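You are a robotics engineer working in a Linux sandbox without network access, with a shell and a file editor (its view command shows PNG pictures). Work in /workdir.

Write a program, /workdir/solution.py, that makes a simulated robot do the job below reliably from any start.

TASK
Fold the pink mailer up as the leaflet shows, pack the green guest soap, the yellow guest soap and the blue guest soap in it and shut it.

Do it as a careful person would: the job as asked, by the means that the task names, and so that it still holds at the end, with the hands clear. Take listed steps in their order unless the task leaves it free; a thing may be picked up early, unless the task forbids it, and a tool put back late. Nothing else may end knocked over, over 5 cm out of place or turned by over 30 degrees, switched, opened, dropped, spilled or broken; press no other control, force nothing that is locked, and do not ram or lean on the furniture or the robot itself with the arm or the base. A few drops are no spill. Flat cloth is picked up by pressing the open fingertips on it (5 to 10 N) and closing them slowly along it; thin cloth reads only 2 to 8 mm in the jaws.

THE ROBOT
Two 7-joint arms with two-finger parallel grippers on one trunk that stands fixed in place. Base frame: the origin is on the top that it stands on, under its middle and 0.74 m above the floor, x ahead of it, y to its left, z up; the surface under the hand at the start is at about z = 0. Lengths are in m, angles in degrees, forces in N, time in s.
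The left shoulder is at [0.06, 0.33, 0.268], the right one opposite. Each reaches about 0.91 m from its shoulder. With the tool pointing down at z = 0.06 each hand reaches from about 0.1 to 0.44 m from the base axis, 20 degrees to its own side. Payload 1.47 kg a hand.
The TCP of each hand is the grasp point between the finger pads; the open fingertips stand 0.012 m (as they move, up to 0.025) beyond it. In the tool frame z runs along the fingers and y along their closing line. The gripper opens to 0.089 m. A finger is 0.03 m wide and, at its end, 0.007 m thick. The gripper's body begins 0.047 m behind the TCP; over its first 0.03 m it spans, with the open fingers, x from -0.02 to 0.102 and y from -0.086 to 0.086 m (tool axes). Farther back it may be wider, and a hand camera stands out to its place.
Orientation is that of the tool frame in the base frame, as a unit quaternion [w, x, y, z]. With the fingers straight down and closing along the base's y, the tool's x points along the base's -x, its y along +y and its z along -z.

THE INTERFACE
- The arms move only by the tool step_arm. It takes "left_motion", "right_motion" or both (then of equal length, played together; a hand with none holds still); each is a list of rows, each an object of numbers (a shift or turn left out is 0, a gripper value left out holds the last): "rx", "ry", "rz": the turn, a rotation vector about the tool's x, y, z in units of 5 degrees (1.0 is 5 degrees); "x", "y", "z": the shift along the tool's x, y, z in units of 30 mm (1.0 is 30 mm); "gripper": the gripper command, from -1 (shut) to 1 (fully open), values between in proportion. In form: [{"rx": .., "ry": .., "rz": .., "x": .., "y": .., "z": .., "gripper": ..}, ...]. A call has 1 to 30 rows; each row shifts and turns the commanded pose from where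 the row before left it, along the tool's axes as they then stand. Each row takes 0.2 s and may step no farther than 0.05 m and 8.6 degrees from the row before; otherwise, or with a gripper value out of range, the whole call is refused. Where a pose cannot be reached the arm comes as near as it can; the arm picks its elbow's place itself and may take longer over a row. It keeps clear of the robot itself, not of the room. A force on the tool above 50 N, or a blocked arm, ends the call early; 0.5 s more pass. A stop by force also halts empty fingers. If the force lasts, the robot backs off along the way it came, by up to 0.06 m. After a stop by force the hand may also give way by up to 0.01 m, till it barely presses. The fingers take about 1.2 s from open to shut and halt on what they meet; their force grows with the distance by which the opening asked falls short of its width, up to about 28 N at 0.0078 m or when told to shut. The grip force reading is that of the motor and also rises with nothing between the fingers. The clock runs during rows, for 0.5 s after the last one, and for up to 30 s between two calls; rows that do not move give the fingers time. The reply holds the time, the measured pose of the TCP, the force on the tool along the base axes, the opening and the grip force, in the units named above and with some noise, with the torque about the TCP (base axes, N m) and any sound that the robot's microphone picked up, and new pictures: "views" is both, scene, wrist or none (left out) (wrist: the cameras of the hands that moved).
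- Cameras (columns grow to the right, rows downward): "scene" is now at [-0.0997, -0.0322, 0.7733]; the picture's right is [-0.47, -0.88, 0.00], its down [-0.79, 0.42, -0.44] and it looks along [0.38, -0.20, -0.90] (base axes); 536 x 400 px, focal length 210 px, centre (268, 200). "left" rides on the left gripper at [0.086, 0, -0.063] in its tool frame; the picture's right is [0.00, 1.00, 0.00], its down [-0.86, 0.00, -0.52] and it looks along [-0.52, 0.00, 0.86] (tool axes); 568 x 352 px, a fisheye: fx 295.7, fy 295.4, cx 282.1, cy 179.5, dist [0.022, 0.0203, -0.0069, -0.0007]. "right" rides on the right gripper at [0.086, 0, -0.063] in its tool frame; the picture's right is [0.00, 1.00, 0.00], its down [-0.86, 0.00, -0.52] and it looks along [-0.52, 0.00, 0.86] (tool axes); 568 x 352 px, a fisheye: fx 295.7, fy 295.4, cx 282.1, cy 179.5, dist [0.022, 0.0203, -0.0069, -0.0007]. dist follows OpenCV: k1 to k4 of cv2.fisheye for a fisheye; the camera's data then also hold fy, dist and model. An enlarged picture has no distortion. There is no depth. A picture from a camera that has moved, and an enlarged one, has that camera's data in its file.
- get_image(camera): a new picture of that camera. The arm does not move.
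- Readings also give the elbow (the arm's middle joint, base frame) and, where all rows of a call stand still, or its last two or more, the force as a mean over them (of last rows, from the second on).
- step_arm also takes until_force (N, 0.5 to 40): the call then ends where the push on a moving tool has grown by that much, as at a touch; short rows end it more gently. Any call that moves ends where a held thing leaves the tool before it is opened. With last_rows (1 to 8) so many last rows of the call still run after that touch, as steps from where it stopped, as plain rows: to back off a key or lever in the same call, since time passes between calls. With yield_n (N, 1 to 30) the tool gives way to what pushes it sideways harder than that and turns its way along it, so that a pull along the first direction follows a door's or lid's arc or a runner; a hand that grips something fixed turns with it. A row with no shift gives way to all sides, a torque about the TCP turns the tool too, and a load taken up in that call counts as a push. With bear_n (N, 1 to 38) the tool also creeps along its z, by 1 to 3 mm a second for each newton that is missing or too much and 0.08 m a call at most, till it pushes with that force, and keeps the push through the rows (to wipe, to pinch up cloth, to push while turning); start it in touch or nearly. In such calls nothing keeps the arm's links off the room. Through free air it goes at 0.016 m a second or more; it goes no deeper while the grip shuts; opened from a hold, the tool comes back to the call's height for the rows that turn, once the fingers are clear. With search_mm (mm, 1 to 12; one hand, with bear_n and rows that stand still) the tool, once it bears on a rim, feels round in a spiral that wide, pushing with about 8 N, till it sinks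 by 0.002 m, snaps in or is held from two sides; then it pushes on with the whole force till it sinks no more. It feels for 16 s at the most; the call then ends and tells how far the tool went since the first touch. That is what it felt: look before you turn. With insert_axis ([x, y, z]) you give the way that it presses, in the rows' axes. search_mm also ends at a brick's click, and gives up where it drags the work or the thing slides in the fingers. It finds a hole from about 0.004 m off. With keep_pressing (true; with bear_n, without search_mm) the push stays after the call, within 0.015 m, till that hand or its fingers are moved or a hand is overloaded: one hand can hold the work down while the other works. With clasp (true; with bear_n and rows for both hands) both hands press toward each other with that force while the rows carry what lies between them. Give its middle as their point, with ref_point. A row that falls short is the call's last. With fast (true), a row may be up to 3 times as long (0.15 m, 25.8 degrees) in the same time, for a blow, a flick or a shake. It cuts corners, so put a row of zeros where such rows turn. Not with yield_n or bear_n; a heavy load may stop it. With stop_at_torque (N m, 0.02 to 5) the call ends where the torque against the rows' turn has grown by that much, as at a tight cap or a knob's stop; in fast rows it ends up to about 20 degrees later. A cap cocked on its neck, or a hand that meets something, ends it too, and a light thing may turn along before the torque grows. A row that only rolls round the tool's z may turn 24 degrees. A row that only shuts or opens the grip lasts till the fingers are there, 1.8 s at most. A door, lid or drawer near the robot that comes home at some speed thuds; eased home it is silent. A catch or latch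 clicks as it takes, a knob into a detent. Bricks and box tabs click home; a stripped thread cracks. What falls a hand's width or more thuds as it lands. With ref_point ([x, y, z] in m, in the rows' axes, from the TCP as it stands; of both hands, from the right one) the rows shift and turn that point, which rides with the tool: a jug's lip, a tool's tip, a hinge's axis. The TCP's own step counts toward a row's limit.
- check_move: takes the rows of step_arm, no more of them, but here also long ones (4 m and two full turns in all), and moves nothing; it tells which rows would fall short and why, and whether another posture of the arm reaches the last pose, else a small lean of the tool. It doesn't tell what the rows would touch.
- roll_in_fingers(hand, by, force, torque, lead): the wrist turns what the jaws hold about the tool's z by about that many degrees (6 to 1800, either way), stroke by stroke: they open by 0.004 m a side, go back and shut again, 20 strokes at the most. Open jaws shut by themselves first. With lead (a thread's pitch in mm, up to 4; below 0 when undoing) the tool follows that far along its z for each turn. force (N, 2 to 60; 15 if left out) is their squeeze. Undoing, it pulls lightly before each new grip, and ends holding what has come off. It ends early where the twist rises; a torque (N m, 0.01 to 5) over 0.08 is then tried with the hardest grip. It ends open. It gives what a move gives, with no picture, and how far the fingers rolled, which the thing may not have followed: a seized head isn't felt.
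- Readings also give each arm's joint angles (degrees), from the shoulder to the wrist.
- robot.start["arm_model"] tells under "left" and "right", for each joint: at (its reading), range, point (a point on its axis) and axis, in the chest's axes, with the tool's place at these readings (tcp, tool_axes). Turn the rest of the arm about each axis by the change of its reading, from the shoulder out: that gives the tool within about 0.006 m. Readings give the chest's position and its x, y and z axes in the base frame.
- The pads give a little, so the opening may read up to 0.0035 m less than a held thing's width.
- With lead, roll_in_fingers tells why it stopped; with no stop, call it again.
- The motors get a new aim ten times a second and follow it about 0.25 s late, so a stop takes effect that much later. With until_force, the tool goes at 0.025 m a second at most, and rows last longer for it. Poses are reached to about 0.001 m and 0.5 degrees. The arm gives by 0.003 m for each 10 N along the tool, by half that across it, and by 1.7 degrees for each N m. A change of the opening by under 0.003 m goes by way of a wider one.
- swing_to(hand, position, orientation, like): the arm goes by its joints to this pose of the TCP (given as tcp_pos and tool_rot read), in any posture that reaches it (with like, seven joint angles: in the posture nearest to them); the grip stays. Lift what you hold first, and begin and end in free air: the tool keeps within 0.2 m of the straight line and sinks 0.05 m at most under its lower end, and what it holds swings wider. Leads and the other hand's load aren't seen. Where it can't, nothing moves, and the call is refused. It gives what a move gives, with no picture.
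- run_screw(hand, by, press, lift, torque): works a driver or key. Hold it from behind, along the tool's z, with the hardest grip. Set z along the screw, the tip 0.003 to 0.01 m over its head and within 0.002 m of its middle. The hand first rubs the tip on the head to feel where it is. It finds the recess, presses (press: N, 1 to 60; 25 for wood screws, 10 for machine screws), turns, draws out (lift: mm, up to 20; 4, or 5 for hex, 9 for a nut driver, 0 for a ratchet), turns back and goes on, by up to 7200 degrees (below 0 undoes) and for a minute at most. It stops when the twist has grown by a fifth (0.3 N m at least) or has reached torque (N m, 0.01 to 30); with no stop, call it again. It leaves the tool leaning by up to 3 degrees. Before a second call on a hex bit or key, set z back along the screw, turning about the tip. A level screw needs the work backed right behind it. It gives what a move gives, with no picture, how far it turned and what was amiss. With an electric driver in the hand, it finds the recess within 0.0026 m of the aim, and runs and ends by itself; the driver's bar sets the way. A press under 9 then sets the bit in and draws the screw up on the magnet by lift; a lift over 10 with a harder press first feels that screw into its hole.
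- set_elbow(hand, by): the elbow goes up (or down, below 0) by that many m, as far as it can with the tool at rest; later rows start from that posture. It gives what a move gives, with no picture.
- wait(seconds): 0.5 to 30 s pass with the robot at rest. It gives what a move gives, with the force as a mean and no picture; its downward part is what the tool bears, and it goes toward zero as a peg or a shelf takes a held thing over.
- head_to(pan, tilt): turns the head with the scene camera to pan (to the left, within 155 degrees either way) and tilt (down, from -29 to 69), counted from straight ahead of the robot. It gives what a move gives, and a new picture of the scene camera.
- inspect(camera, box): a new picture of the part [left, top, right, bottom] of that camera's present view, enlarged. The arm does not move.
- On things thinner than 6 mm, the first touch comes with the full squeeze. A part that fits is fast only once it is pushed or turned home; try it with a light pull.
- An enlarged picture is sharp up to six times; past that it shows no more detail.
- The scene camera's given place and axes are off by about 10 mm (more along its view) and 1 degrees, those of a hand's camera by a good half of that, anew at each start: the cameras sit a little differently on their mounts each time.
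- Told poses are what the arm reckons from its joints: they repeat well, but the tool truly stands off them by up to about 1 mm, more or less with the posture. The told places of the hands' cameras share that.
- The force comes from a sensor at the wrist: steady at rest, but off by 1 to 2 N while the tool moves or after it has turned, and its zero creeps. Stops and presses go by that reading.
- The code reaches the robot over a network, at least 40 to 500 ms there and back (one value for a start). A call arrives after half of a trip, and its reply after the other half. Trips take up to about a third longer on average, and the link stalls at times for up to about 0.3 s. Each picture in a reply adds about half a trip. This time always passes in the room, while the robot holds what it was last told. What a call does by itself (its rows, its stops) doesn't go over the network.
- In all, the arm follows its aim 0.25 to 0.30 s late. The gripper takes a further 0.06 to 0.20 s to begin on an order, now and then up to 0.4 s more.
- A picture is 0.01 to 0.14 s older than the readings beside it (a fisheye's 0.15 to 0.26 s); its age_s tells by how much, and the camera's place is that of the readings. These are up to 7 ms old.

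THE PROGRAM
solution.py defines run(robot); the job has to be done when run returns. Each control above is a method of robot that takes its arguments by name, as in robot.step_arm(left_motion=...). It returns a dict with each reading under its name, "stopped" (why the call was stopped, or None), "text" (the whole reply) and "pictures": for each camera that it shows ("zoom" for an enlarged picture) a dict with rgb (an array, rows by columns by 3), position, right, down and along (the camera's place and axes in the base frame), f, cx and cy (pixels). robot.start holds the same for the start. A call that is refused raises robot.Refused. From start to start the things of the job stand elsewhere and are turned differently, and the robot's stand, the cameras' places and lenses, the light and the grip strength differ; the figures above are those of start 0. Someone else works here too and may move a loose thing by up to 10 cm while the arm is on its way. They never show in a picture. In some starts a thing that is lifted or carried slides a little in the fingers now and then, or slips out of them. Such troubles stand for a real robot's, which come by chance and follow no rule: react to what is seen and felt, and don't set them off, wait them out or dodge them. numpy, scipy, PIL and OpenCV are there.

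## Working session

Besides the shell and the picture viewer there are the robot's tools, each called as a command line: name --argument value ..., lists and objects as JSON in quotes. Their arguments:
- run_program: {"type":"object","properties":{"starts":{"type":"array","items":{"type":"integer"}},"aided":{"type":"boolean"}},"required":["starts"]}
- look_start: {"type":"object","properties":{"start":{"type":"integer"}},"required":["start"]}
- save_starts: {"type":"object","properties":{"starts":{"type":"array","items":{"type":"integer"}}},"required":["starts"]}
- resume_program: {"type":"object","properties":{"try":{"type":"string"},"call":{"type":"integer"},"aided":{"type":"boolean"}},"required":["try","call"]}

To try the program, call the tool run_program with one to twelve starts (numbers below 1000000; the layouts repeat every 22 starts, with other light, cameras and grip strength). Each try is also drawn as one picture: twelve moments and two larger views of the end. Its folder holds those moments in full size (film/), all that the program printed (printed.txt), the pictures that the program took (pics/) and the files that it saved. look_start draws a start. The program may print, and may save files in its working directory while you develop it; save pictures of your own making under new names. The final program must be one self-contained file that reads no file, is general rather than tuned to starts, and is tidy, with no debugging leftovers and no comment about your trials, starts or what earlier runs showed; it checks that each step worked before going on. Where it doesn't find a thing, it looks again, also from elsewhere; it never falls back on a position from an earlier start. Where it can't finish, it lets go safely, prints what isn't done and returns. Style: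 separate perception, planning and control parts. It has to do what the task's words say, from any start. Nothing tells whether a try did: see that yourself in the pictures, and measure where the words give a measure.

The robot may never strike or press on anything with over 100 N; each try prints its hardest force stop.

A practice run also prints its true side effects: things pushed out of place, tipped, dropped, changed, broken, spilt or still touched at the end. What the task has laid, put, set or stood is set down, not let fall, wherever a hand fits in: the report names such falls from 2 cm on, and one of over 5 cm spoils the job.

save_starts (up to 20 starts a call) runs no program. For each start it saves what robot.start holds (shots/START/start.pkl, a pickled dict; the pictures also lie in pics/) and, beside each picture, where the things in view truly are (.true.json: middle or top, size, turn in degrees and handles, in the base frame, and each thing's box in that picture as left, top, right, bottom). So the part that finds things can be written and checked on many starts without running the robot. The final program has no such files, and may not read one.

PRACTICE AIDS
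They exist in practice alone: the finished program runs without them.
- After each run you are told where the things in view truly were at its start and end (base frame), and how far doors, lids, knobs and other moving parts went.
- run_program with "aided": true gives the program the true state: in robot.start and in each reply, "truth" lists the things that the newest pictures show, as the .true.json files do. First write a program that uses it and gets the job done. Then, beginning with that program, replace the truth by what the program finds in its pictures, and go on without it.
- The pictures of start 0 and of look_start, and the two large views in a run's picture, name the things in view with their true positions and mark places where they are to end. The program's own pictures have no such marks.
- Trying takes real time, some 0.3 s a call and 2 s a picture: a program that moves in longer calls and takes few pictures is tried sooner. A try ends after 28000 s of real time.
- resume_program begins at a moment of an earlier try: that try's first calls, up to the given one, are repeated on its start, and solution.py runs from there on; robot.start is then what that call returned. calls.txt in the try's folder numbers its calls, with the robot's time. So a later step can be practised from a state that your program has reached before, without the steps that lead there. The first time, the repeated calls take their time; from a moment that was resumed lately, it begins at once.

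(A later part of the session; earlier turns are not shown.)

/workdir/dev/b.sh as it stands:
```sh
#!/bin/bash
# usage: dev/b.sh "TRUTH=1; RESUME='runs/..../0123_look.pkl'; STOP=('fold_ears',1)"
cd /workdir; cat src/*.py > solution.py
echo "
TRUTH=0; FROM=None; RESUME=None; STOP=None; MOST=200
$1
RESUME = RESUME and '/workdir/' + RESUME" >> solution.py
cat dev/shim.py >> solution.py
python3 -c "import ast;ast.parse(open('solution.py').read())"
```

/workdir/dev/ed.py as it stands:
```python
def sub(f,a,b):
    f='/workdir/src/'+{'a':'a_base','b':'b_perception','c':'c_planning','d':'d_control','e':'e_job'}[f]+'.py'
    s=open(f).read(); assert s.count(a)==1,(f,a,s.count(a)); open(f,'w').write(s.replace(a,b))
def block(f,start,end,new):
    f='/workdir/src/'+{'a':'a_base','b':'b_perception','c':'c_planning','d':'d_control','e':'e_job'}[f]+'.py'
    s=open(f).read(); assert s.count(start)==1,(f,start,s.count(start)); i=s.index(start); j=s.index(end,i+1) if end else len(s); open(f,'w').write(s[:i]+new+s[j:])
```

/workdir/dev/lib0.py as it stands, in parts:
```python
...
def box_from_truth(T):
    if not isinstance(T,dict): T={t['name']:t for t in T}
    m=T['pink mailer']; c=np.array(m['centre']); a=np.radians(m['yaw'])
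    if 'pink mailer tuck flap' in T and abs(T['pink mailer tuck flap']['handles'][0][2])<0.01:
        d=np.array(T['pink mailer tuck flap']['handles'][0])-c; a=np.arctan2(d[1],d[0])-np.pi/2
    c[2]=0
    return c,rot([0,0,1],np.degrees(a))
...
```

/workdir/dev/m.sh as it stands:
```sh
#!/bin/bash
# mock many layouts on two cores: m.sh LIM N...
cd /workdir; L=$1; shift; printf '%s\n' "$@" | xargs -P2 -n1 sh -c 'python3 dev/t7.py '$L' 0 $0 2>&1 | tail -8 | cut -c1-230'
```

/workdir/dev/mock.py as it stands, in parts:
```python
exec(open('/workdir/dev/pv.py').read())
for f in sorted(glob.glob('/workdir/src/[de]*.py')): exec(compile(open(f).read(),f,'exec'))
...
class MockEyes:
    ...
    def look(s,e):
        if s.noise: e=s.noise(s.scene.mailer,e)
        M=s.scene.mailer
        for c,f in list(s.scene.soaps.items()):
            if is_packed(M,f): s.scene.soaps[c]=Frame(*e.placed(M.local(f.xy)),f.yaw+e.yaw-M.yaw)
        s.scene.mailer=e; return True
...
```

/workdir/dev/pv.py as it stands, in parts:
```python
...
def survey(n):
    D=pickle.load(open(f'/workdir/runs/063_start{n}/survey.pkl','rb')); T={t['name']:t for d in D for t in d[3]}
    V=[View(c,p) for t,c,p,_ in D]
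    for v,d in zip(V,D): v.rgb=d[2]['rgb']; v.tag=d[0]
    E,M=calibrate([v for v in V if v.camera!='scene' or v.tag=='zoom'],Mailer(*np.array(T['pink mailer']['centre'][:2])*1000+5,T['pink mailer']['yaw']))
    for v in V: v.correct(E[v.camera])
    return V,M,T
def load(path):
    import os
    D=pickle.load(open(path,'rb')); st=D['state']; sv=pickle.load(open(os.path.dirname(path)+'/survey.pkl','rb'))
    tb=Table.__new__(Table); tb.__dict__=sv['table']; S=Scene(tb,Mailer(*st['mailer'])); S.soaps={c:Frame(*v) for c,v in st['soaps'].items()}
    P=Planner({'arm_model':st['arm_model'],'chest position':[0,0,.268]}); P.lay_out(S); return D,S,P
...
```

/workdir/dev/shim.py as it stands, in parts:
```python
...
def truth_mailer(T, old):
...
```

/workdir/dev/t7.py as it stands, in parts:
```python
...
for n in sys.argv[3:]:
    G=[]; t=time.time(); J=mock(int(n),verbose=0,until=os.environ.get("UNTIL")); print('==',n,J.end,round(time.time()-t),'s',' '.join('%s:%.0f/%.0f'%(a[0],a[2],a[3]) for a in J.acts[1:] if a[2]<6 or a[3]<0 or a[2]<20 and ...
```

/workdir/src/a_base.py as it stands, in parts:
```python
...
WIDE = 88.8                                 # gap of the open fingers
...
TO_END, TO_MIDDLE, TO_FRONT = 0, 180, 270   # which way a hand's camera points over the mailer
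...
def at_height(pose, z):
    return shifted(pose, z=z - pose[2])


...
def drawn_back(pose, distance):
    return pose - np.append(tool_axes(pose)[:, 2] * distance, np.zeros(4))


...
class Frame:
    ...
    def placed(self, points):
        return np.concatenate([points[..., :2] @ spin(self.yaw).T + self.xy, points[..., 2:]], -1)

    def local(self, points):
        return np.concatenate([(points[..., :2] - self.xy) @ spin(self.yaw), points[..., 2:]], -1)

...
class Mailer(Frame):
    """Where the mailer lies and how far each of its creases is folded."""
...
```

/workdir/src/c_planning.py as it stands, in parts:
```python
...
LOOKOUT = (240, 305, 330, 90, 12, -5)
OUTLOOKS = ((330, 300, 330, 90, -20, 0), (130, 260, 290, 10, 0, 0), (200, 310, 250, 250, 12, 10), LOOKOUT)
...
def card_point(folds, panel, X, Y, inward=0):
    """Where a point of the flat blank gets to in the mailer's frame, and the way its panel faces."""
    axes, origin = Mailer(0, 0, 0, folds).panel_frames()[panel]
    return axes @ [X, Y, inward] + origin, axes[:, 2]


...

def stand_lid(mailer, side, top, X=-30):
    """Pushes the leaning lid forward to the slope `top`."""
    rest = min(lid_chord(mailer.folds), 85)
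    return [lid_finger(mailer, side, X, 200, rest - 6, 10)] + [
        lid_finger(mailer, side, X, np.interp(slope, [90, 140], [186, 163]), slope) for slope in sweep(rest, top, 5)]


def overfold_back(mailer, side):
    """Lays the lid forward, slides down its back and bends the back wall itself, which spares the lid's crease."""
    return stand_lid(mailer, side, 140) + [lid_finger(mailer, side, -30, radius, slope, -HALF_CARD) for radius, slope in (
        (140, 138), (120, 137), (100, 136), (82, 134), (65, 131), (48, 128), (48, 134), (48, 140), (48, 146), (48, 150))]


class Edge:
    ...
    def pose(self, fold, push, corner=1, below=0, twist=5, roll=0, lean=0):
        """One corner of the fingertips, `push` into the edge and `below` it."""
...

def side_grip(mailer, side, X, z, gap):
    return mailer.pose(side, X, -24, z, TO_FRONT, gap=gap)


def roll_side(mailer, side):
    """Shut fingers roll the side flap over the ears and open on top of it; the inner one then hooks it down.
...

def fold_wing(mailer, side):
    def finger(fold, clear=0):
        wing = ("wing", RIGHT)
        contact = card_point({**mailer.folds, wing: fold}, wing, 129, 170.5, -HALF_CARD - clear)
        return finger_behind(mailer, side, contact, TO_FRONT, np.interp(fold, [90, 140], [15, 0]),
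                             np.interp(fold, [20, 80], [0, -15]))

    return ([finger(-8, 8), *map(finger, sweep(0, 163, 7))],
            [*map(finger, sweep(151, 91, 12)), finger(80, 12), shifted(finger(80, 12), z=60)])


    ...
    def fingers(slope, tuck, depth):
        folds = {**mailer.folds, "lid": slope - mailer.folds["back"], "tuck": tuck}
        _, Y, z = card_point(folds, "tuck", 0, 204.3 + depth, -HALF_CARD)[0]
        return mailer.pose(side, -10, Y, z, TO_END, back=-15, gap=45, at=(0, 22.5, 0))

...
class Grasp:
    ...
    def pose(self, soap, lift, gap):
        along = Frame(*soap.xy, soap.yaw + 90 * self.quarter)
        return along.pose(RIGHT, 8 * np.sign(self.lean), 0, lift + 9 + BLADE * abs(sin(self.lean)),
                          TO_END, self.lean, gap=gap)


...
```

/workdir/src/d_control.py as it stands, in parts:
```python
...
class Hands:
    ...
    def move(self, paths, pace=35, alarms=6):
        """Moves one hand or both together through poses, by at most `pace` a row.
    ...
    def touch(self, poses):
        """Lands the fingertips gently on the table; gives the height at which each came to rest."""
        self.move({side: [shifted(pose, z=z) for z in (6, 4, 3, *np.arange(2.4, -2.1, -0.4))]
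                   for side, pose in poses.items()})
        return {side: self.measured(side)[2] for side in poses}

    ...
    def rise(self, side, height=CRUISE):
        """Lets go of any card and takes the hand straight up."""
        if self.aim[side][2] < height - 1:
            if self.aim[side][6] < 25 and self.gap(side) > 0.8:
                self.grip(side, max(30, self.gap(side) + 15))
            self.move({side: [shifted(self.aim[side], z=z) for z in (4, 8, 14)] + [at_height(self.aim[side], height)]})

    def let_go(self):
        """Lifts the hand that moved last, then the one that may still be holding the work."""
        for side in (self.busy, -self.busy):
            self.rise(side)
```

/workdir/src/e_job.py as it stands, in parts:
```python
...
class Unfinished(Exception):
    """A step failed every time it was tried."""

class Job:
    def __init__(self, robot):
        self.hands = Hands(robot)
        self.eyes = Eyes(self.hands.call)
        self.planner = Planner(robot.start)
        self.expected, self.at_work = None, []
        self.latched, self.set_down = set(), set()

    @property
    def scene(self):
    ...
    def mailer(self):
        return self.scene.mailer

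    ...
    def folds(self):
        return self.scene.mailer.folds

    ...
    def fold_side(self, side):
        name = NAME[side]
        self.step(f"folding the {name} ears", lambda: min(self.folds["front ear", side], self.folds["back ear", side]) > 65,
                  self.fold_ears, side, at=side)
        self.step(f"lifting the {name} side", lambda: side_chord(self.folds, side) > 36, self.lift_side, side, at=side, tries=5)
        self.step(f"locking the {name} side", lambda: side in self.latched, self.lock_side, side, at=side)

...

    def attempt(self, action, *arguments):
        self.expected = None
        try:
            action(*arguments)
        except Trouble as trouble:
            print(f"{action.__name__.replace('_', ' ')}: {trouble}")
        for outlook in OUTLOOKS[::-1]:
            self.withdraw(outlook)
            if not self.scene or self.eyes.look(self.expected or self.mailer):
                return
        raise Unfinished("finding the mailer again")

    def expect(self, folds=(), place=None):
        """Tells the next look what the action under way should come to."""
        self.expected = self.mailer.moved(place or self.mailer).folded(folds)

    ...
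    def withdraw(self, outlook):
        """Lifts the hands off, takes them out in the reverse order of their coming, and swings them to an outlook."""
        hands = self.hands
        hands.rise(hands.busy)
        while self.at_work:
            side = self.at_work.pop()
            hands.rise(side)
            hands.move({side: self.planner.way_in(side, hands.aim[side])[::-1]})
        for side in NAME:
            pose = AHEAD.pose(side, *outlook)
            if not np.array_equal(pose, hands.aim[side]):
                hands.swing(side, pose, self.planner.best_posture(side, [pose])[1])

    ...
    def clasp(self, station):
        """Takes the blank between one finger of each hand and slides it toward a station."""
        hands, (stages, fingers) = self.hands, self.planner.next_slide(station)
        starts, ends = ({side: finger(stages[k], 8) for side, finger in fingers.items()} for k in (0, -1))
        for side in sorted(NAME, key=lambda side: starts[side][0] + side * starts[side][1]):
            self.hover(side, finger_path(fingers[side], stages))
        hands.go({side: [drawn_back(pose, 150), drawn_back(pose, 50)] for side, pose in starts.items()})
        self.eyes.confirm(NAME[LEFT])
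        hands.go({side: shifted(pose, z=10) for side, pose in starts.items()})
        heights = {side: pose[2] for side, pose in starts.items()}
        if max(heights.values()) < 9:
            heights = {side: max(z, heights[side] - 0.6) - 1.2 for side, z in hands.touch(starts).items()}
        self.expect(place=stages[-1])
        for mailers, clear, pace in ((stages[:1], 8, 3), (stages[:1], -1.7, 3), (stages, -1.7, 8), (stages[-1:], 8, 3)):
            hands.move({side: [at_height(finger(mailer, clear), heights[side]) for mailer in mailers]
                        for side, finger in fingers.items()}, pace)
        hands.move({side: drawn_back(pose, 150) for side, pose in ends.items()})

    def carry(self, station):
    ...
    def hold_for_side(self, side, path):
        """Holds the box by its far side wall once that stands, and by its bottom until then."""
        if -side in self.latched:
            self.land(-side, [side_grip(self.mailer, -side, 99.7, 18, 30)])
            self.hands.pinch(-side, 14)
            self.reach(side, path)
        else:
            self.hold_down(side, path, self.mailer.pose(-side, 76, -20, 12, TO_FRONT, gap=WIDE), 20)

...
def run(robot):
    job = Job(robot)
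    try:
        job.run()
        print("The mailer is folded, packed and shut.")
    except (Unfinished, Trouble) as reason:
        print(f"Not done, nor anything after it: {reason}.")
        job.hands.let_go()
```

```bash
cd /workdir; cat > /tmp/t.py <<'E'
exec(open('/workdir/dev/pv.py').read())
import glob
for d in sorted(glob.glob('runs/08[4-8]_start*')):
    out=[]
    for f in sorted(glob.glob(d+'/*_look.pkl')):
        D=pickle.load(open(f,'rb')); T=D['truth']
        if D['act'] not in ('fold_back','fold_ears','lift_side','lock_side','carry','pack_next','stand_lid','fold_wing'): continue
        if 'pink mailer tuck flap' not in T or 'pink mailer' not in T: continue
        M=truth_mailer(T,Mailer(*D['state']['mailer']))
        p=M.local(np.array(T['pink mailer tuck flap']['centre'])*1000)
        E=Mailer(*D['state']['mailer']); e=M.local(E.placed(card_point(E.folds,'tuck',0,227)[0]))
        out.append('%s %.0f/%.0f L%.0f'%(D['act'].replace('fold_','')[:5],p[1],e[1],M.folds['lid']))
    if out: print(d[5:],' | '.join(out))
E
python3 /tmp/t.py; cat dev/pv.py | head -80; cat dev/mock.py dev/t7.py
```

```text
084_start16 stand 100/101 L8 | carry 101/99 L7 | carry 106/105 L7 | back 41/42 L8 | ears 92/90 L8 | lift_ 92/91 L8 | lock_ 1/1 L6 | lock_ 60/61 L8 | lock_ 0/0 L8
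085_start16 ears 78/85 L8 | ears 96/94 L7 | ears 103/102 L7
087_start1 stand 102/101 L8 | carry 101/99 L7 | carry 106/104 L7 | back 40/42 L8 | ears 89/87 L7 | lift_ 89/87 L7 | lock_ 41/41 L8 | carry 41/40 L8 | ears 41/41 L8 | lift_ 42/41 L8 | lock_ 56/55 L1 | pack_ 56/55 L1 | carry 55/59 L1 | pack_ 55/58 L1 | pack_ 55/57 L1 | carry 56/58 L1 | wing 56/56 L1 | carry 56/57 L1 | wing 57/57 L1 | carry 57/57 L1
087_start16 stand 97/99 L7 | carry 98/96 L7 | carry 104/102 L6 | back 42/44 L8 | ears 88/86 L7 | lift_ 88/86 L7 | lock_ 42/43 L7 | carry 43/42 L7 | ears 43/42 L7 | lift_ 43/43 L7 | lock_ 41/41 L6 | pack_ 40/41 L6 | carry 41/42 L6 | pack_ 41/42 L6 | pack_ 41/42 L6 | carry 41/41 L6 | wing 38/38 L8 | carry 38/39 L8 | wing 38/39 L8 | carry 39/40 L7
088_start0 stand 101/102 L7 | carry 102/101 L7 | carry 107/106 L6 | back 45/47 L7 | ears 94/93 L7 | lift_ 94/93 L7 | lock_ 43/45 L7 | carry 44/45 L7 | ears 44/45 L7 | lift_ 45/46 L7 | lock_ 41/42 L7 | pack_ 41/42 L7 | pack_ 41/42 L7 | carry 41/43 L7 | pack_ 40/42 L7 | pack_ 40/42 L7 | carry 41/41 L7 | wing 39/41 L7 | carry 39/41 L7 | wing 38/40 L8 | carry 39/40 L8
088_start12 stand 100/98 L8 | carry 100/98 L7
088_start19 stand 100/96 L8 | carry 100/97 L7
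088_start5 stand 101/98 L8 | carry 101/99 L8 | carry 103/100 L8 | back 39/40 L8 | ears 42/45 L41 | carry 42/44 L37
088_start9 stand 100/101 L8 | carry 101/99 L7 | carry 106/104 L7 | back 42/43 L8
import pickle,time,glob,sys
for f in sorted(glob.glob('/workdir/src/[abc]*.py')): exec(compile(open(f).read(),f,'exec'))
np.set_printoptions(suppress=True,linewidth=200,precision=2)
def draw(v,rgb,M,k=2,reach=3):
    im=cv2.resize(rgb[:,:,::-1],None,fx=k,fy=k,interpolation=cv2.INTER_CUBIC); F=M.panel_frames()
    for n in PANELS: cv2.polylines(im,[np.int32(((v.pixels(PANELS[n][3]@F[n][0][:,:2].T+F[n][1])+.5)*k-.5)*16)],True,(255,255,0),1,cv2.LINE_AA,4)
    c=Contour(v,M,reach)
    for p,m in zip(c.found,c.misses(F)): cv2.circle(im,tuple(np.int32((p+.5)*k-.5).tolist()),2,(0,255,0) if abs(m)<1 else (0,0,255),-1)
    return im
def survey(n):
    D=pickle.load(open(f'/workdir/runs/063_start{n}/survey.pkl','rb')); T={t['name']:t for d in D for t in d[3]}
    V=[View(c,p) for t,c,p,_ in D]
    for v,d in zip(V,D): v.rgb=d[2]['rgb']; v.tag=d[0]
    E,M=calibrate([v for v in V if v.camera!='scene' or v.tag=='zoom'],Mailer(*np.array(T['pink mailer']['centre'][:2])*1000+5,T['pink mailer']['yaw']))
    for v in V: v.correct(E[v.camera])
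    return V,M,T
def load(path):
    import os
    D=pickle.load(open(path,'rb')); st=D['state']; sv=pickle.load(open(os.path.dirname(path)+'/survey.pkl','rb'))
    tb=Table.__new__(Table); tb.__dict__=sv['table']; S=Scene(tb,Mailer(*st['mailer'])); S.soaps={c:Frame(*v) for c,v in st['soaps'].items()}
    P=Planner({'arm_model':st['arm_model'],'chest position':[0,0,.268]}); P.lay_out(S); return D,S,P
def load_sc(n,p=''):
    d,m,so=pickle.load(open(f'/tmp/sc{p}{n}.pkl','rb')); tb=Table.__new__(Table); tb.__dict__=d; S=Scene(tb,Mailer(*m)); S.soaps={c:Frame(*v) for c,v in so.items()}
    P=Planner(pickle.load(open(f'/workdir/shots/{n}/start.pkl','rb'))); P.lay_out(S); return S,P
def pic(p): p=dict(p); p['rgb']=cv2.imdecode(np.frombuffer(p['png'],np.uint8),1); return p
BOX={**{k:90 for k in PANELS if k!='bottom'},'lid':8,'tuck':0,('wing',1):0,('wing',-1):0}
def plan_map(S,extra=(),paths=()):
    tb=S.table; im=np.zeros(tb.SHAPE+(3,),np.uint8); im[tb.inset>0]=(60,110,60); im[tb.to_thing<0]=(200,200,200)
    im=cv2.resize(im,None,fx=2,fy=2,interpolation=0); px=lambda p:np.int32((np.asarray(p)[...,:2]-tb.CORNER)/2)[...,::-1].copy()
    for p,r in zip(POSTS,(51,66,66)): cv2.circle(im,tuple(px(p).tolist()),r//2,(30,30,30),-1)
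    for i,M in enumerate([S.mailer,*extra]):
        for n,(a,o) in M.panel_frames().items(): cv2.polylines(im,[px(PANELS[n][3]@a[:,:2].T+o)],True,(180,120,255) if i==0 else (255,255-40*i%255,0),1)
    for c,f in S.soaps.items(): cv2.fillPoly(im,[px(f.placed(np.array([(35,22.),(35,-22),(-35,-22),(-35,22)])))],{'g':(0,255,0),'y':(0,255,255),'b':(255,100,0)}[c[0]])
    for p in paths: cv2.polylines(im,[px(p)],False,(0,0,255),2)
    return im[::-1,::-1][:,100:900]
def terms(P,side,j):
    arm=P.arms[side]; points,axes,_=[x[0] for x in arm.forward(j[None])]; e,w=points[3],points[4]
    L=np.array([points[2],e+50*axes[3],e-50*axes[3],*np.linspace(e,w,5)[1:-1],w+30*axes[5],w-30*axes[5],points[6]])[:,:2]
    ends=np.minimum(j-arm.limits[:,0],arm.limits[:,1]-j)
    return {'wall':min((L-P.low).min(),(P.high-L).min())-50,'mast':np.linalg.norm(L,axis=1).min()-65,'cross':(165-side*L[:,1]).min(),'j%d'%(ends.argmin()+1):4*(ends.min()-1),'fold':4*(180-j[3]-.25*max(j[2]-15,0)-.06*max(j[4],0))+.01,'dead':4*(np.hypot(j[1],abs(j[2])-90)-15)}
def why(P,side,path,sws=(-20,-10,0,10,20,30,40,50,60)):
    arm=P.arms[side]; a=P.way_in(side,path[0]); n0=len(sampled(a+path[:1],45,15)); n1=len(sampled(a+path,45,15)); poses=sampled(a+path+P.way_in(side,path[-1])[::-1],45,15)
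    for sw in sws:
        j=arm.postures(poses[0],np.array([sw]))[0]; W={}
        for i,p in enumerate(poses):
            j,ok=arm.follow(j,p); T=terms(P,side,j[0])
            if not ok[0]: W['lost']=(-99,i,p,j[0]); break
            for k,v in T.items():
                if v<W.get(k,(12,))[0]: W[k]=(v,i,p,j[0])
        o=sorted(W.items(),key=lambda x:x[1][0])
        print('     sw',sw,' '.join('%s %.0f@%s'%(k,v[0],'in' if v[1]<n0-1 else 'out' if v[1]>=n1 else '%d/%d'%(v[1]-n0+1,n1-n0)) for k,v in o),*([o[0][1][2].round().astype(int).tolist(),o[0][1][3].round().astype(int).tolist()] if o else []))
def key_name(k): return 'pink mailer ' + ({'front': 'front wall', 'back': 'back wall', 'lid': 'lid', 'tuck': 'tuck flap', 'bottom': 'x'}[k] if isinstance(k, str) else NAME[k[1]] + ' ' + {'outer': 'outer wall', 'top': 'wall top', 'inner': 'inner wall', 'wing': 'lid wing'}.get(k[0], k[0]))
_s=open('/workdir/dev/shim.py').read(); exec(_s[_s.index('def ab(k)'):_s.index('class Dbg')])
def replay(path,before=None):
    import os
    D=pickle.load(open(path,'rb')); st=D['state']; sv=pickle.load(open(os.path.dirname(path)+'/survey.pkl','rb'))
    tb=Table.__new__(Table); tb.__dict__=sv['table']; S=Scene(tb,before or Mailer(*D['before'][0])); S.soaps={c:Frame(*v) for c,v in D['before'][1].items()}
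    if D['kind']=='look' and len(D['pics'])==3: D['pics']=D['pics'][1:]+D['pics'][:1]*2
    pics=list(D['pics'])
    def call(name,camera,**k): c,p=pics.pop(0); return {'pictures':{'zoom' if name=='inspect' else c:pic(p)}}
    E=Eyes(call); E.errors=st['errors']; E.scene=S; E.overview=E._view('scene',pic(sv['pics'][0][1]))
    blank=Mailer(*sv['blank']) if 'blank' in sv else truth_mailer(sv['truth'],Mailer(0,0,0)); E.backdrops=[(E._view(c,pic(p)),blank) for c,p in sv['pics'][-4:-1]]
    V=[E._view(c,pic(p)) for c,p in D['pics']]
    for v,(c,p) in zip(V,D['pics']): v.rgb=pic(p)['rgb']
    return D,E,(V[:2]+V[3:] if len(V)==4 else V)
def panel(V,M,h=330):
    out=[]
    for v in V[:3]:
        im=draw(v,v.rgb,M); px=(v.pixels(np.vstack(outlines(M.panel_frames())))*2); c=(px.min(0)+px.max(0))/2; w=max(np.ptp(px,axis=0)*[1,1.6])/2+30
        out.append(cv2.resize(cv2.getRectSubPix(im,(int(2*w),int(2*w/1.6)),tuple(c)),(int(h*1.6),h),interpolation=cv2.INTER_AREA))
    return np.hstack(out)
def likeness(views,mailer):
    masks = [silhouette(view, mailer.panel_frames()) > 0 for view in views]
    pink, mat = np.hstack([[(view.pink * view.telling)[mask], view.mat[mask]] for view, mask in zip(views, masks)])
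    return pink.mean(),mat.mean()
def fine_hand(pose):
    global HAND_SHAPES, block_points
    keep,bp=HAND_SHAPES,block_points; HAND_SHAPES=FINE
    block_points=lambda *L: np.stack(np.meshgrid(*[np.linspace(a,b,2+int((b-a)/7)) for a,b in L]),-1).reshape(-1,len(L))
    try: return hand_points(pose)
exec(open('/workdir/dev/pv.py').read())
for f in sorted(glob.glob('/workdir/src/[de]*.py')): exec(compile(open(f).read(),f,'exec'))
import json
from scipy.spatial.distance import cdist
def truth(n):
    T={}
    for f in glob.glob('/workdir/shots/%d/pics/*.true.json'%n):
        for t in json.load(open(f))['things']: T[t['name']]=t
    return T
def real_scene(n):
    for f in sorted(glob.glob('/workdir/runs/*/survey.pkl'))[::-1]:
        d=f.rsplit('/',1)[0]
        if int(d.split('start')[1])%22==n and glob.glob(d+'/00[23]?_look.pkl'):
            return load(sorted(glob.glob(d+'/00[23]?_look.pkl'))[0])[1]
    return load_sc(n,'p')[0]
def links(arm,j):
    pts,_,tool=[x[0] for x in arm.forward(j[None])]; tcp=pts[-1]; c=[pts[1],pts[3],pts[5],tcp-tool[:,2]*130]
    return np.vstack([np.linspace(a,b,14) for a,b in zip(c,c[1:])]),tcp,tool
def body(arm,j,gap):
    L,tcp,tool=links(arm,j); hand_points(np.r_[np.zeros(6),gap]); H=HAND_SHAPES[round(gap)]; H=H[H[:,2]>-160]
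    return np.vstack([L,tcp+tool[:,2]*finger_reach(gap)+H@tool.T]),np.r_[np.full(14,50),np.full(14,42),np.full(14,38),np.zeros(len(H))]
class MockHands(Hands):
    def __init__(s,P,start):
        s.P=P; s.last=start; s.aim={q:Hands.measured(s,q,WIDE) for q in NAME}; s.J={q:np.array(start[NAME[q]+'_joint angles']) for q in NAME}; s.busy=LEFT; s.notes=[]
    heard=property(lambda s:'click',lambda s,v:None)
    def joints(s,side): return s.J[side]
    def apart(s):
        (a,ra),(b,rb)=[body(s.P.arms[q],s.J[q],s.aim[q][6]) for q in NAME]; return (cdist(a,b)-ra[:,None]-rb).min()
    def swing(s,side,pose,joints):
        s.aim[side]=pose; d=[]; l=[]; z=[]
        for j in np.linspace(s.J[side],joints,14): s.J[side]=j; d.append(s.apart()); l.append(s.P.leeway(side,j[None])[0])
        s.notes.append(('S'+NAME[side][0],min(d),min(l)))
    def move(s,paths,pace=35,alarms=6):
        rows=s._timed(paths,max(pace,25)); s.busy=min(paths); d=[1e3]; l=[1e3]
        for k in range(len(rows[min(rows)])):
            for q in rows:
                s.aim[q]=rows[q][k]; j,ok=s.P.arms[q].follow(s.J[q][None],rows[q][k]); l.append(s.P.leeway(q,j)[0])
                if not ok[0]: raise Trouble('mock: out of reach')
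                s.J[q]=j[0]
            if k%3==0 or k==len(rows[q])-1: d.append(s.apart())
        if s.notes and s.notes[-1][0]=='m': o=s.notes.pop(); d.append(o[1]); l.append(o[2])
        s.notes.append(('m',min(d),min(l)))
    def settle(s,*a): pass
    def wait(s,*a): pass
    def gap(s,side): return s.aim[side][6]
    def measured(s,side,gap=None): return s.aim[side]
    def press(s,side,*a): s.move({side:at_height(s.aim[side],2)})
    def bear(s,side,way,force): s.move({side:at_height(s.aim[side],0)}); return 3
    def pinch(s,side,t): s.grip(side,0)
    def holds(s,*a): return True
    def set_down(s,side,path,width):
        Hands.set_down(s,side,path,width); S=s.P.scene; c=s.eyes.colour; so=S.soaps[c]
        t=Frame(*path[-1][:2],so.yaw+path[-1][3]-path[0][3]); S.soaps[c]=Frame(*t.placed(-so.local(path[0][:2])),t.yaw)
class MockEyes:
    def __init__(s,S): s.S=S; s.scene=None; s.noise=None
    def turn_head(s): pass
    def all_views(s): return []
    def survey(s,v): s.scene=s.S
    def look(s,e):
        if s.noise: e=s.noise(s.scene.mailer,e)
        M=s.scene.mailer
        for c,f in list(s.scene.soaps.items()):
            if is_packed(M,f): s.scene.soaps[c]=Frame(*e.placed(M.local(f.xy)),f.yaw+e.yaw-M.yaw)
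        s.scene.mailer=e; return True
    def confirm(s,c): pass
    def confirm_soap(s,cam,c): s.colour=c; return s.scene.soaps[c]
def mock(n,S=None,verbose=1,until=None,hook=None,noise=None):
    start=pickle.load(open(f'/workdir/shots/{n}/start.pkl','rb'))
    class R: pass
    R.start=start; J=Job(R); J.hands=MockHands(J.planner,start); J.eyes=J.hands.eyes=MockEyes(S or real_scene(n)); real=J.attempt; J.acts=[]
    def attempt(action,*a):
        if action.__name__==until: raise Unfinished('until')
        J.hands.notes=[]; t=time.process_time(); J.eyes.noise=noise if action.__name__=='push' else None; real(action,*a); N=J.hands.notes; M=J.mailer
        J.acts.append((action.__name__,min([x[1] for x in N if x[0]!='m']+[999]),min([x[1] for x in N]+[999]),min([x[2] for x in N]+[999]),time.process_time()-t))
        if hook: hook(J,action.__name__)
        if not N: raise Unfinished("idle "+action.__name__)
        if verbose: print('%-10s (%.0f,%.0f,%.0f) %.0fs'%(action.__name__,*M.xy,wrap(M.yaw),time.process_time()-t),' '.join('%s%.0f'%x[:2]+('/%.0f'%x[2] if x[2]<5 else '') for x in N[-14:]),flush=True)
    J.attempt=attempt; J.end='done'
    try: J.run()
    except Unfinished as e: J.end=str(e)
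    return J
def show(J,a): pass
if __name__=='__main__' and sys.argv[0].endswith('mock.py'): print(mock(int(sys.argv[1])).end)
def grasp_table(P,colour,sides=NAME,leans=(0,15,-15,22,-22,30,-30,-42)):
    S=P.scene; soap=S.soaps[colour]; print(colour,soap.xy.round(),round(soap.yaw))
    for side in sides:
        for q in range(4):
            o=[]
            for lean in leans:
                g=Grasp(side,q,lean); H=np.vstack([hand_points(g.pose(soap,l,g.width+9)) for l in (0,9)])
                r=S.room_around(H,BERTH).min()-8; so=S.to_soaps(H,colour).min()-2; m=(S.mailer.distance(H)-np.where(H[:,2]>20,11,2.5)).min()
                o.append('%d:'%lean+('room%.0f'%r if r<-12 else 'soap%.0f'%so if so<0 else 'card%.0f'%m if m<0 else ('(room%.0f)'%r)*int(r<0)+'LEE%.0f'%P.rehearse(side,[g.pose(soap,0,g.width+9)])[0]))
            print(' ',NAME[side],q,' '.join(o))
exec(open('dev/mock.py').read())
import os
def hover(self,side,path):
    l,j=self.planner.rehearse(side,path)
    if l<LIM:
        import traceback
        print('  LOW',[f.name for f in traceback.extract_stack()][-5:-1],NAME[side],round(l),round(j[2]),np.r_[self.mailer.xy].round())
        if WHY: why(self.planner,side,path,(-10,5,15,25,40))
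    gate,*w=self.planner.way_in(side,path[0]); self.hands.swing(side,gate,j); self.at_work.append(side); self.hands.move({side:w})
Job.hover=hover
_sd=MockHands.set_down
def sd(s,side,path,w): G.append('%s%s%d/%.0f'%(s.eyes.colour[0],NAME[side][0].upper(),w,np.hypot(*path[0][4:6]))); _sd(s,side,path,w)
MockHands.set_down=sd
LIM=int(sys.argv[1]); WHY=int(sys.argv[2])
for n in sys.argv[3:]:
    G=[]; t=time.time(); J=mock(int(n),verbose=0,until=os.environ.get("UNTIL")); print('==',n,J.end,round(time.time()-t),'s',' '.join('%s:%.0f/%.0f'%(a[0],a[2],a[3]) for a in J.acts[1:] if a[2]<6 or a[3]<0 or a[2]<20 and a[0] in('clasp','park_one','pack_next')), 'clasps',sum(a[0]=='clasp' for a in J.acts),' '.join(G),'slowest %.0f'%max(a[4] for a in J.acts),flush=True)
```

```bash
cd /workdir; grep -n "^ACT" runs/087_start1/log.txt | grep -A1 lock_side; n=$(grep -n "^ACT.*lock_side" runs/087_start1/log.txt | tail -1 | cut -d: -f1); sed -n "$n,$((n+34))p" runs/087_start1/log.txt | cut -c1-170
```

```text
332:ACT #373 lock_side [-1]
365:ACT #408 carry [[255.0, 55.0]]
--
435:ACT #484 lock_side [1]
467:ACT #518 pack_next [1]
ACT #484 lock_side [1]
  #485 step_ t1093 l[-191.5,48.6,329.8] F[0,0,0] g30.1 r[288.2,51.7,329.9] F[0,-2,-3] g0.0 
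  #486 swing t1096 l[-233.0,79.1,249.7] F[-1,0,0] g30.1 r[288.2,51.7,329.9] F[0,-2,-3] g0.0 
  #487 step_ t1099 l[-98.9,-24.0,249.9] F[0,1,0] g30.1 r[288.2,51.7,329.9] F[0,-2,-3] g0.0 
  #488 step_ t1100 l[-100.0,-24.2,63.1] F[0,0,0] g30.1 r[288.2,51.7,329.9] F[-1,-2,-3] g0.0 
  #490 step_ t1102 l[-99.4,-23.8,17.9] F[0,0,0] g30.1 r[288.2,51.7,329.9] F[0,-2,-3] g0.0 
  #491 step_ t1103 l[-99.4,-24.0,17.6] F[0,0,0] g9.6 r[288.2,51.7,329.9] F[0,-2,-3] g0.0 
  #492 swing t1107 l[-99.4,-24.0,17.6] F[0,0,0] g9.6 r[329.5,81.9,250.0] F[0,-1,-2] g0.0 
  #493 step_ t1110 l[-99.4,-24.0,17.6] F[0,0,0] g9.6 r[39.0,106.2,250.3] F[-1,0,-1] g0.0 
  #494 step_ t1111 l[-99.5,-24.0,17.6] F[-1,0,0] g9.6 r[40.0,105.8,186.2] F[0,-1,-1] g0.0 
  #495 step_ t1117 l[-99.5,-23.5,17.5] F[0,0,0] g9.6 r[70.3,-89.9,224.8] F[0,-1,-1] g0.0 
  #496 step_ t1124 l[-99.5,-23.4,17.5] F[-1,0,0] g9.6 r[211.5,-24.6,129.4] F[0,-1,-1] g0.0 
  #497 step_ t1130 l[-99.5,-23.4,17.4] F[-1,0,0] g9.6 r[64.7,-24.0,69.4] F[0,0,0] g0.0 
  #498 step_ t1135 l[-99.4,-23.5,17.4] F[0,0,0] g9.6 r[81.1,-24.2,42.7] F[0,0,0] g54.4 
  #499 step_ t1138 l[-99.2,-23.3,17.6] F[1,0,0] g9.6 r[86.8,-24.1,31.2] F[-1,0,-2] g38.7 stopped in row 9 (right hand): the held thing left the tool; the commanded pose i
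  #500 step_ t1138 l[-100.0,-24.6,17.6] F[1,1,0] g9.6 r[86.3,-24.1,31.5] F[-1,-1,-1] g38.4 
  #501 step_ t1145 l[-100.7,-24.7,17.3] F[-1,0,1] g9.6 r[99.7,-23.7,7.5] F[0,-1,3] g9.1 
  #502 wait t1146 l[-100.7,-24.6,17.4] F[-1,1,0] g9.6 r[99.7,-23.7,7.4] F[0,-1,3] g9.1 
  #503 step_ t1148 l[-100.4,-24.7,17.4] F[0,0,0] g9.6 r[100.2,-23.9,7.3] F[0,-1,-2] g25.3 
  #504 step_ t1149 l[-100.4,-24.7,17.4] F[0,0,0] g9.6 r[98.7,-24.4,70.7] F[0,-1,-1] g25.3 
  #505 step_ t1150 l[-100.4,-24.6,17.4] F[0,0,0] g9.6 r[98.9,-23.9,69.9] F[0,-1,-2] g0.0 
  #506 step_ t1155 l[-100.4,-24.6,17.4] F[0,0,0] g9.6 r[97.6,-23.8,62.7] F[0,-1,-2] g0.0 heard: click
  #507 step_ t1158 l[-100.4,-24.7,17.4] F[0,0,0] g9.6 r[97.3,-23.7,250.4] F[0,0,-1] g0.0 
  #508 step_ t1161 l[-100.4,-24.7,17.4] F[0,0,0] g9.6 r[328.9,82.2,251.9] F[0,-1,-2] g0.0 
  #509 step_ t1162 l[-100.4,-24.6,17.5] F[-1,0,0] g30.4 r[328.6,82.2,251.8] F[0,-1,-2] g0.0 
  #510 step_ t1165 l[-99.2,-24.3,249.4] F[0,0,0] g30.4 r[328.6,82.2,251.8] F[0,-1,-2] g0.0 
  #511 step_ t1168 l[-233.2,78.2,250.4] F[0,0,0] g30.4 r[328.7,82.2,251.8] F[0,-2,-2] g0.0 
  #512 step_ t1169 l[-233.1,78.2,250.4] F[0,0,0] g0.0 r[328.7,82.2,251.8] F[0,-2,-2] g0.0 
  #513 swing t1173 l[-191.1,48.7,330.2] F[0,0,0] g0.0 r[328.7,82.2,251.8] F[0,-2,-2] g0.0 
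  #514 swing t1176 l[-191.1,48.7,330.2] F[-1,0,0] g0.0 r[289.0,51.3,329.8] F[0,-2,-3] g0.0 
LOOK #518 (255,48,-90.3) F=91 B=80 L=12 lFE=90 lBE=90 lW=6 lO=89 lT=88 lI=90 rFE=90 rBE=85 rW=12 rO=89 rT=88 rI=90 1.6s {'g': [267, 344, 183], 'y': [214, 414, 30], 'b': [
TRUE      (255,50,-90.6) F=91 B=88 lFE=90 lBE=90 lO=90 lT=87 lI=92 rFE=90 rBE=90 rW=4 rO=90 rT=87 rI=90 {'g': [268, 349, 5], 'y': [215, 419, -150], 'b': [307, -330, 180]}
ACT #518 pack_next [1]
  #519 step_ t1180 l[-192.0,49.3,330.2] F[0,0,0] g0.0 r[287.8,51.3,329.5] F[-1,-2,-3] g66.4 
  #520 swing t1181 l[-192.1,49.3,330.2] F[-1,0,0] g0.0 r[328.5,82.5,249.8] F[0,-1,-3] g66.4 
```

```bash
cd /workdir; cat > /tmp/e.py <<'E'
import sys; sys.path.insert(0,'dev')
from ed import *
sub('c','''def side_grip(mailer, side, X, z, gap):
    return mailer.pose(side, X, -24, z, TO_FRONT, gap=gap)
''','''def side_grip(mailer, side, X, z, gap):
    """Fingers astride a side; the hand leans if the plug on its back would not pass the top of the standing lid."""
    overhang = 39 - card_point(mailer.folds, "tuck", 0, 250)[0][1]
    return mailer.pose(side, X, -24, z, TO_FRONT, back=-np.clip(0.6 * overhang, 0, 8), gap=gap)
''')
sub('e','self.mailer.pose(-side, 76, -20, 12, TO_FRONT, gap=WIDE), 20)','side_grip(self.mailer, -side, 76, 12, WIDE), 20)')
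block('e','    def attempt(self, action','    def expect(self','''    def attempt(self, action, *arguments):
        """Carries an action out as far as it goes, clears the view and looks at what came of it."""
        self.expected = None
        succeeds(action, *arguments)
        for outlook in (LOOKOUT, *OUTLOOKS[::-1]):
            if succeeds(self.withdraw, outlook) and (not self.scene or self.eyes.look(self.expected or self.mailer)):
                return
        raise Unfinished("finding the mailer again")

''')
sub('e','''class Job:
''','''def succeeds(action, *arguments):
    try:
        action(*arguments)
    except Trouble as trouble:
        print(f"{action.__name__.replace('_', ' ')}: {trouble}")
        return False
    return True


class Job:
''')
sub('e','''            side = self.at_work.pop()
            hands.rise(side)
''','''            hands.rise(self.at_work[-1])
            side = self.at_work.pop()
''')
sub('e','''    except (Unfinished, Trouble) as reason:
        print(f"Not done, nor anything after it: {reason}.")
        job.hands.let_go()''','''    except Unfinished as reason:
        print(f"Not done, nor anything after it: {reason}.")
        for side in (job.hands.busy, -job.hands.busy):
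            succeeds(job.hands.rise, side)''')
sub('d','''

    def let_go(self):
        """Lifts the hand that moved last, then the one that may still be holding the work."""
        for side in (self.busy, -self.busy):
            self.rise(side)''','')
sub('d','if self.aim[side][2] < height - 1:','if self.aim[side][2] < height - 15:')
block('e','''        if max(heights.values()) < 9:''','''        hands.move({side: drawn_back(pose, 150) for side, pose in ends''','''        if max(heights.values()) < 9:
            heights = {side: max(z, heights[side] - 0.6) for side, z in hands.touch(starts).items()}
        self.expect(place=stages[-1])
        for mailers, clear, lift, pace in ((stages[:1], 8, 0.4, 1), (stages[:1], -1.7, 0.4, 1.2), (stages[:1], -1.7, 3, 1),
                                           (stages, -1.7, 3, 8), (stages[-1:], 8, 3, 3)):
            hands.move({side: [at_height(finger(mailer, clear), heights[side] + lift) for mailer in mailers]
                        for side, finger in fingers.items()}, pace)
''')
sub('e','''"""Takes the blank between one finger of each hand and slides it toward a station."""''','''"""Takes the blank between one finger of each hand and slides it toward a station.

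        Fingertips jam when they rub on the table, so they feel for it and then keep just above it.
        """''')
E
python3 /tmp/e.py; dev/m.sh -5 0 1 2 3 4 5 6 7 8 9 10 11 12 13 14 15 16 17 18 19 20 21
```

```text
== 0 done 15 s  clasps 2 gL45/22 yL45/0 bR45/15 gL45/15 yL45/15 slowest 2
== 1 done 18 s  clasps 2 gL45/0 yL45/30 bR45/15 bR45/15 gL45/15 yL45/15 slowest 2
== 2 done 17 s  clasps 2 gL45/0 yL45/15 bR45/15 gL45/15 yL45/15 slowest 2
== 4 done 19 s  clasps 2 bR70/22 gL45/15 yL45/15 bR45/15 slowest 2
== 5 done 36 s  clasps 5 bL45/15 gR45/15 yR45/15 bL45/15 slowest 9
== 6 done 15 s  clasps 2 gL45/15 bR45/0 gL45/15 yL45/15 bR45/15 slowest 1
== 3 done 100 s  clasps 5 gR45/30 yL45/0 yL45/15 bL45/15 bL45/15 gR45/15 slowest 70
== 8 done 18 s  clasps 2 gL45/0 yL70/15 bR45/15 gL45/15 yL45/15 bR45/15 slowest 1
== 7 done 48 s  clasps 4 bR70/30 gR45/15 yR45/15 bR45/15 slowest 33
== 9 done 17 s  clasps 2 bR45/0 gL45/15 yL45/15 bR45/15 slowest 3
== 10 done 17 s  clasps 2 gL45/0 yL45/22 bR45/15 gL45/15 yL45/15 slowest 2
== 11 done 23 s  clasps 2 gL45/0 yL70/22 bR70/15 bR45/15 gL45/15 yL45/15 slowest 3
  LOW ['fold_ears', 'hold_for_side', 'hold_down', 'reach'] right -5 29 [275.  90.]
== 12 done 19 s fold_ears:10/-6 clasps 3 bR70/0 gL45/15 yL45/15 bR45/15 slowest 3
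== 13 done 21 s  clasps 2 gL70/15 yL45/0 bR45/15 gL45/15 yL45/15 slowest 3
== 14 done 26 s clasp:115/-0 clasps 4 bL45/22 gR45/15 yR45/15 bL45/15 slowest 6
== 15 done 23 s  clasps 3 gL45/0 yL45/22 bR45/15 gL45/15 yL45/15 slowest 4
== 16 done 21 s  clasps 2 gL45/0 yL45/22 bR45/15 bR45/15 gL45/15 yL45/15 slowest 4
== 17 done 22 s  clasps 2 gL45/0 yL45/15 bR45/0 bR45/15 gL45/15 yL45/15 slowest 1
== 18 done 17 s  clasps 2 bR45/0 gL45/15 yL45/15 bR45/15 slowest 1
== 19 done 20 s  clasps 4 gR45/15 yR45/15 bL45/15 slowest 2
== 20 done 23 s  clasps 2 bR45/0 gL45/15 yL45/15 bR45/15 slowest 3
== 21 done 32 s  clasps 2 gL45/15 bR45/0 gL45/15 yL45/15 bR45/15 slowest 12
```

```bash
cd /workdir; dev/b.sh ""
```

```text
(no output)
```

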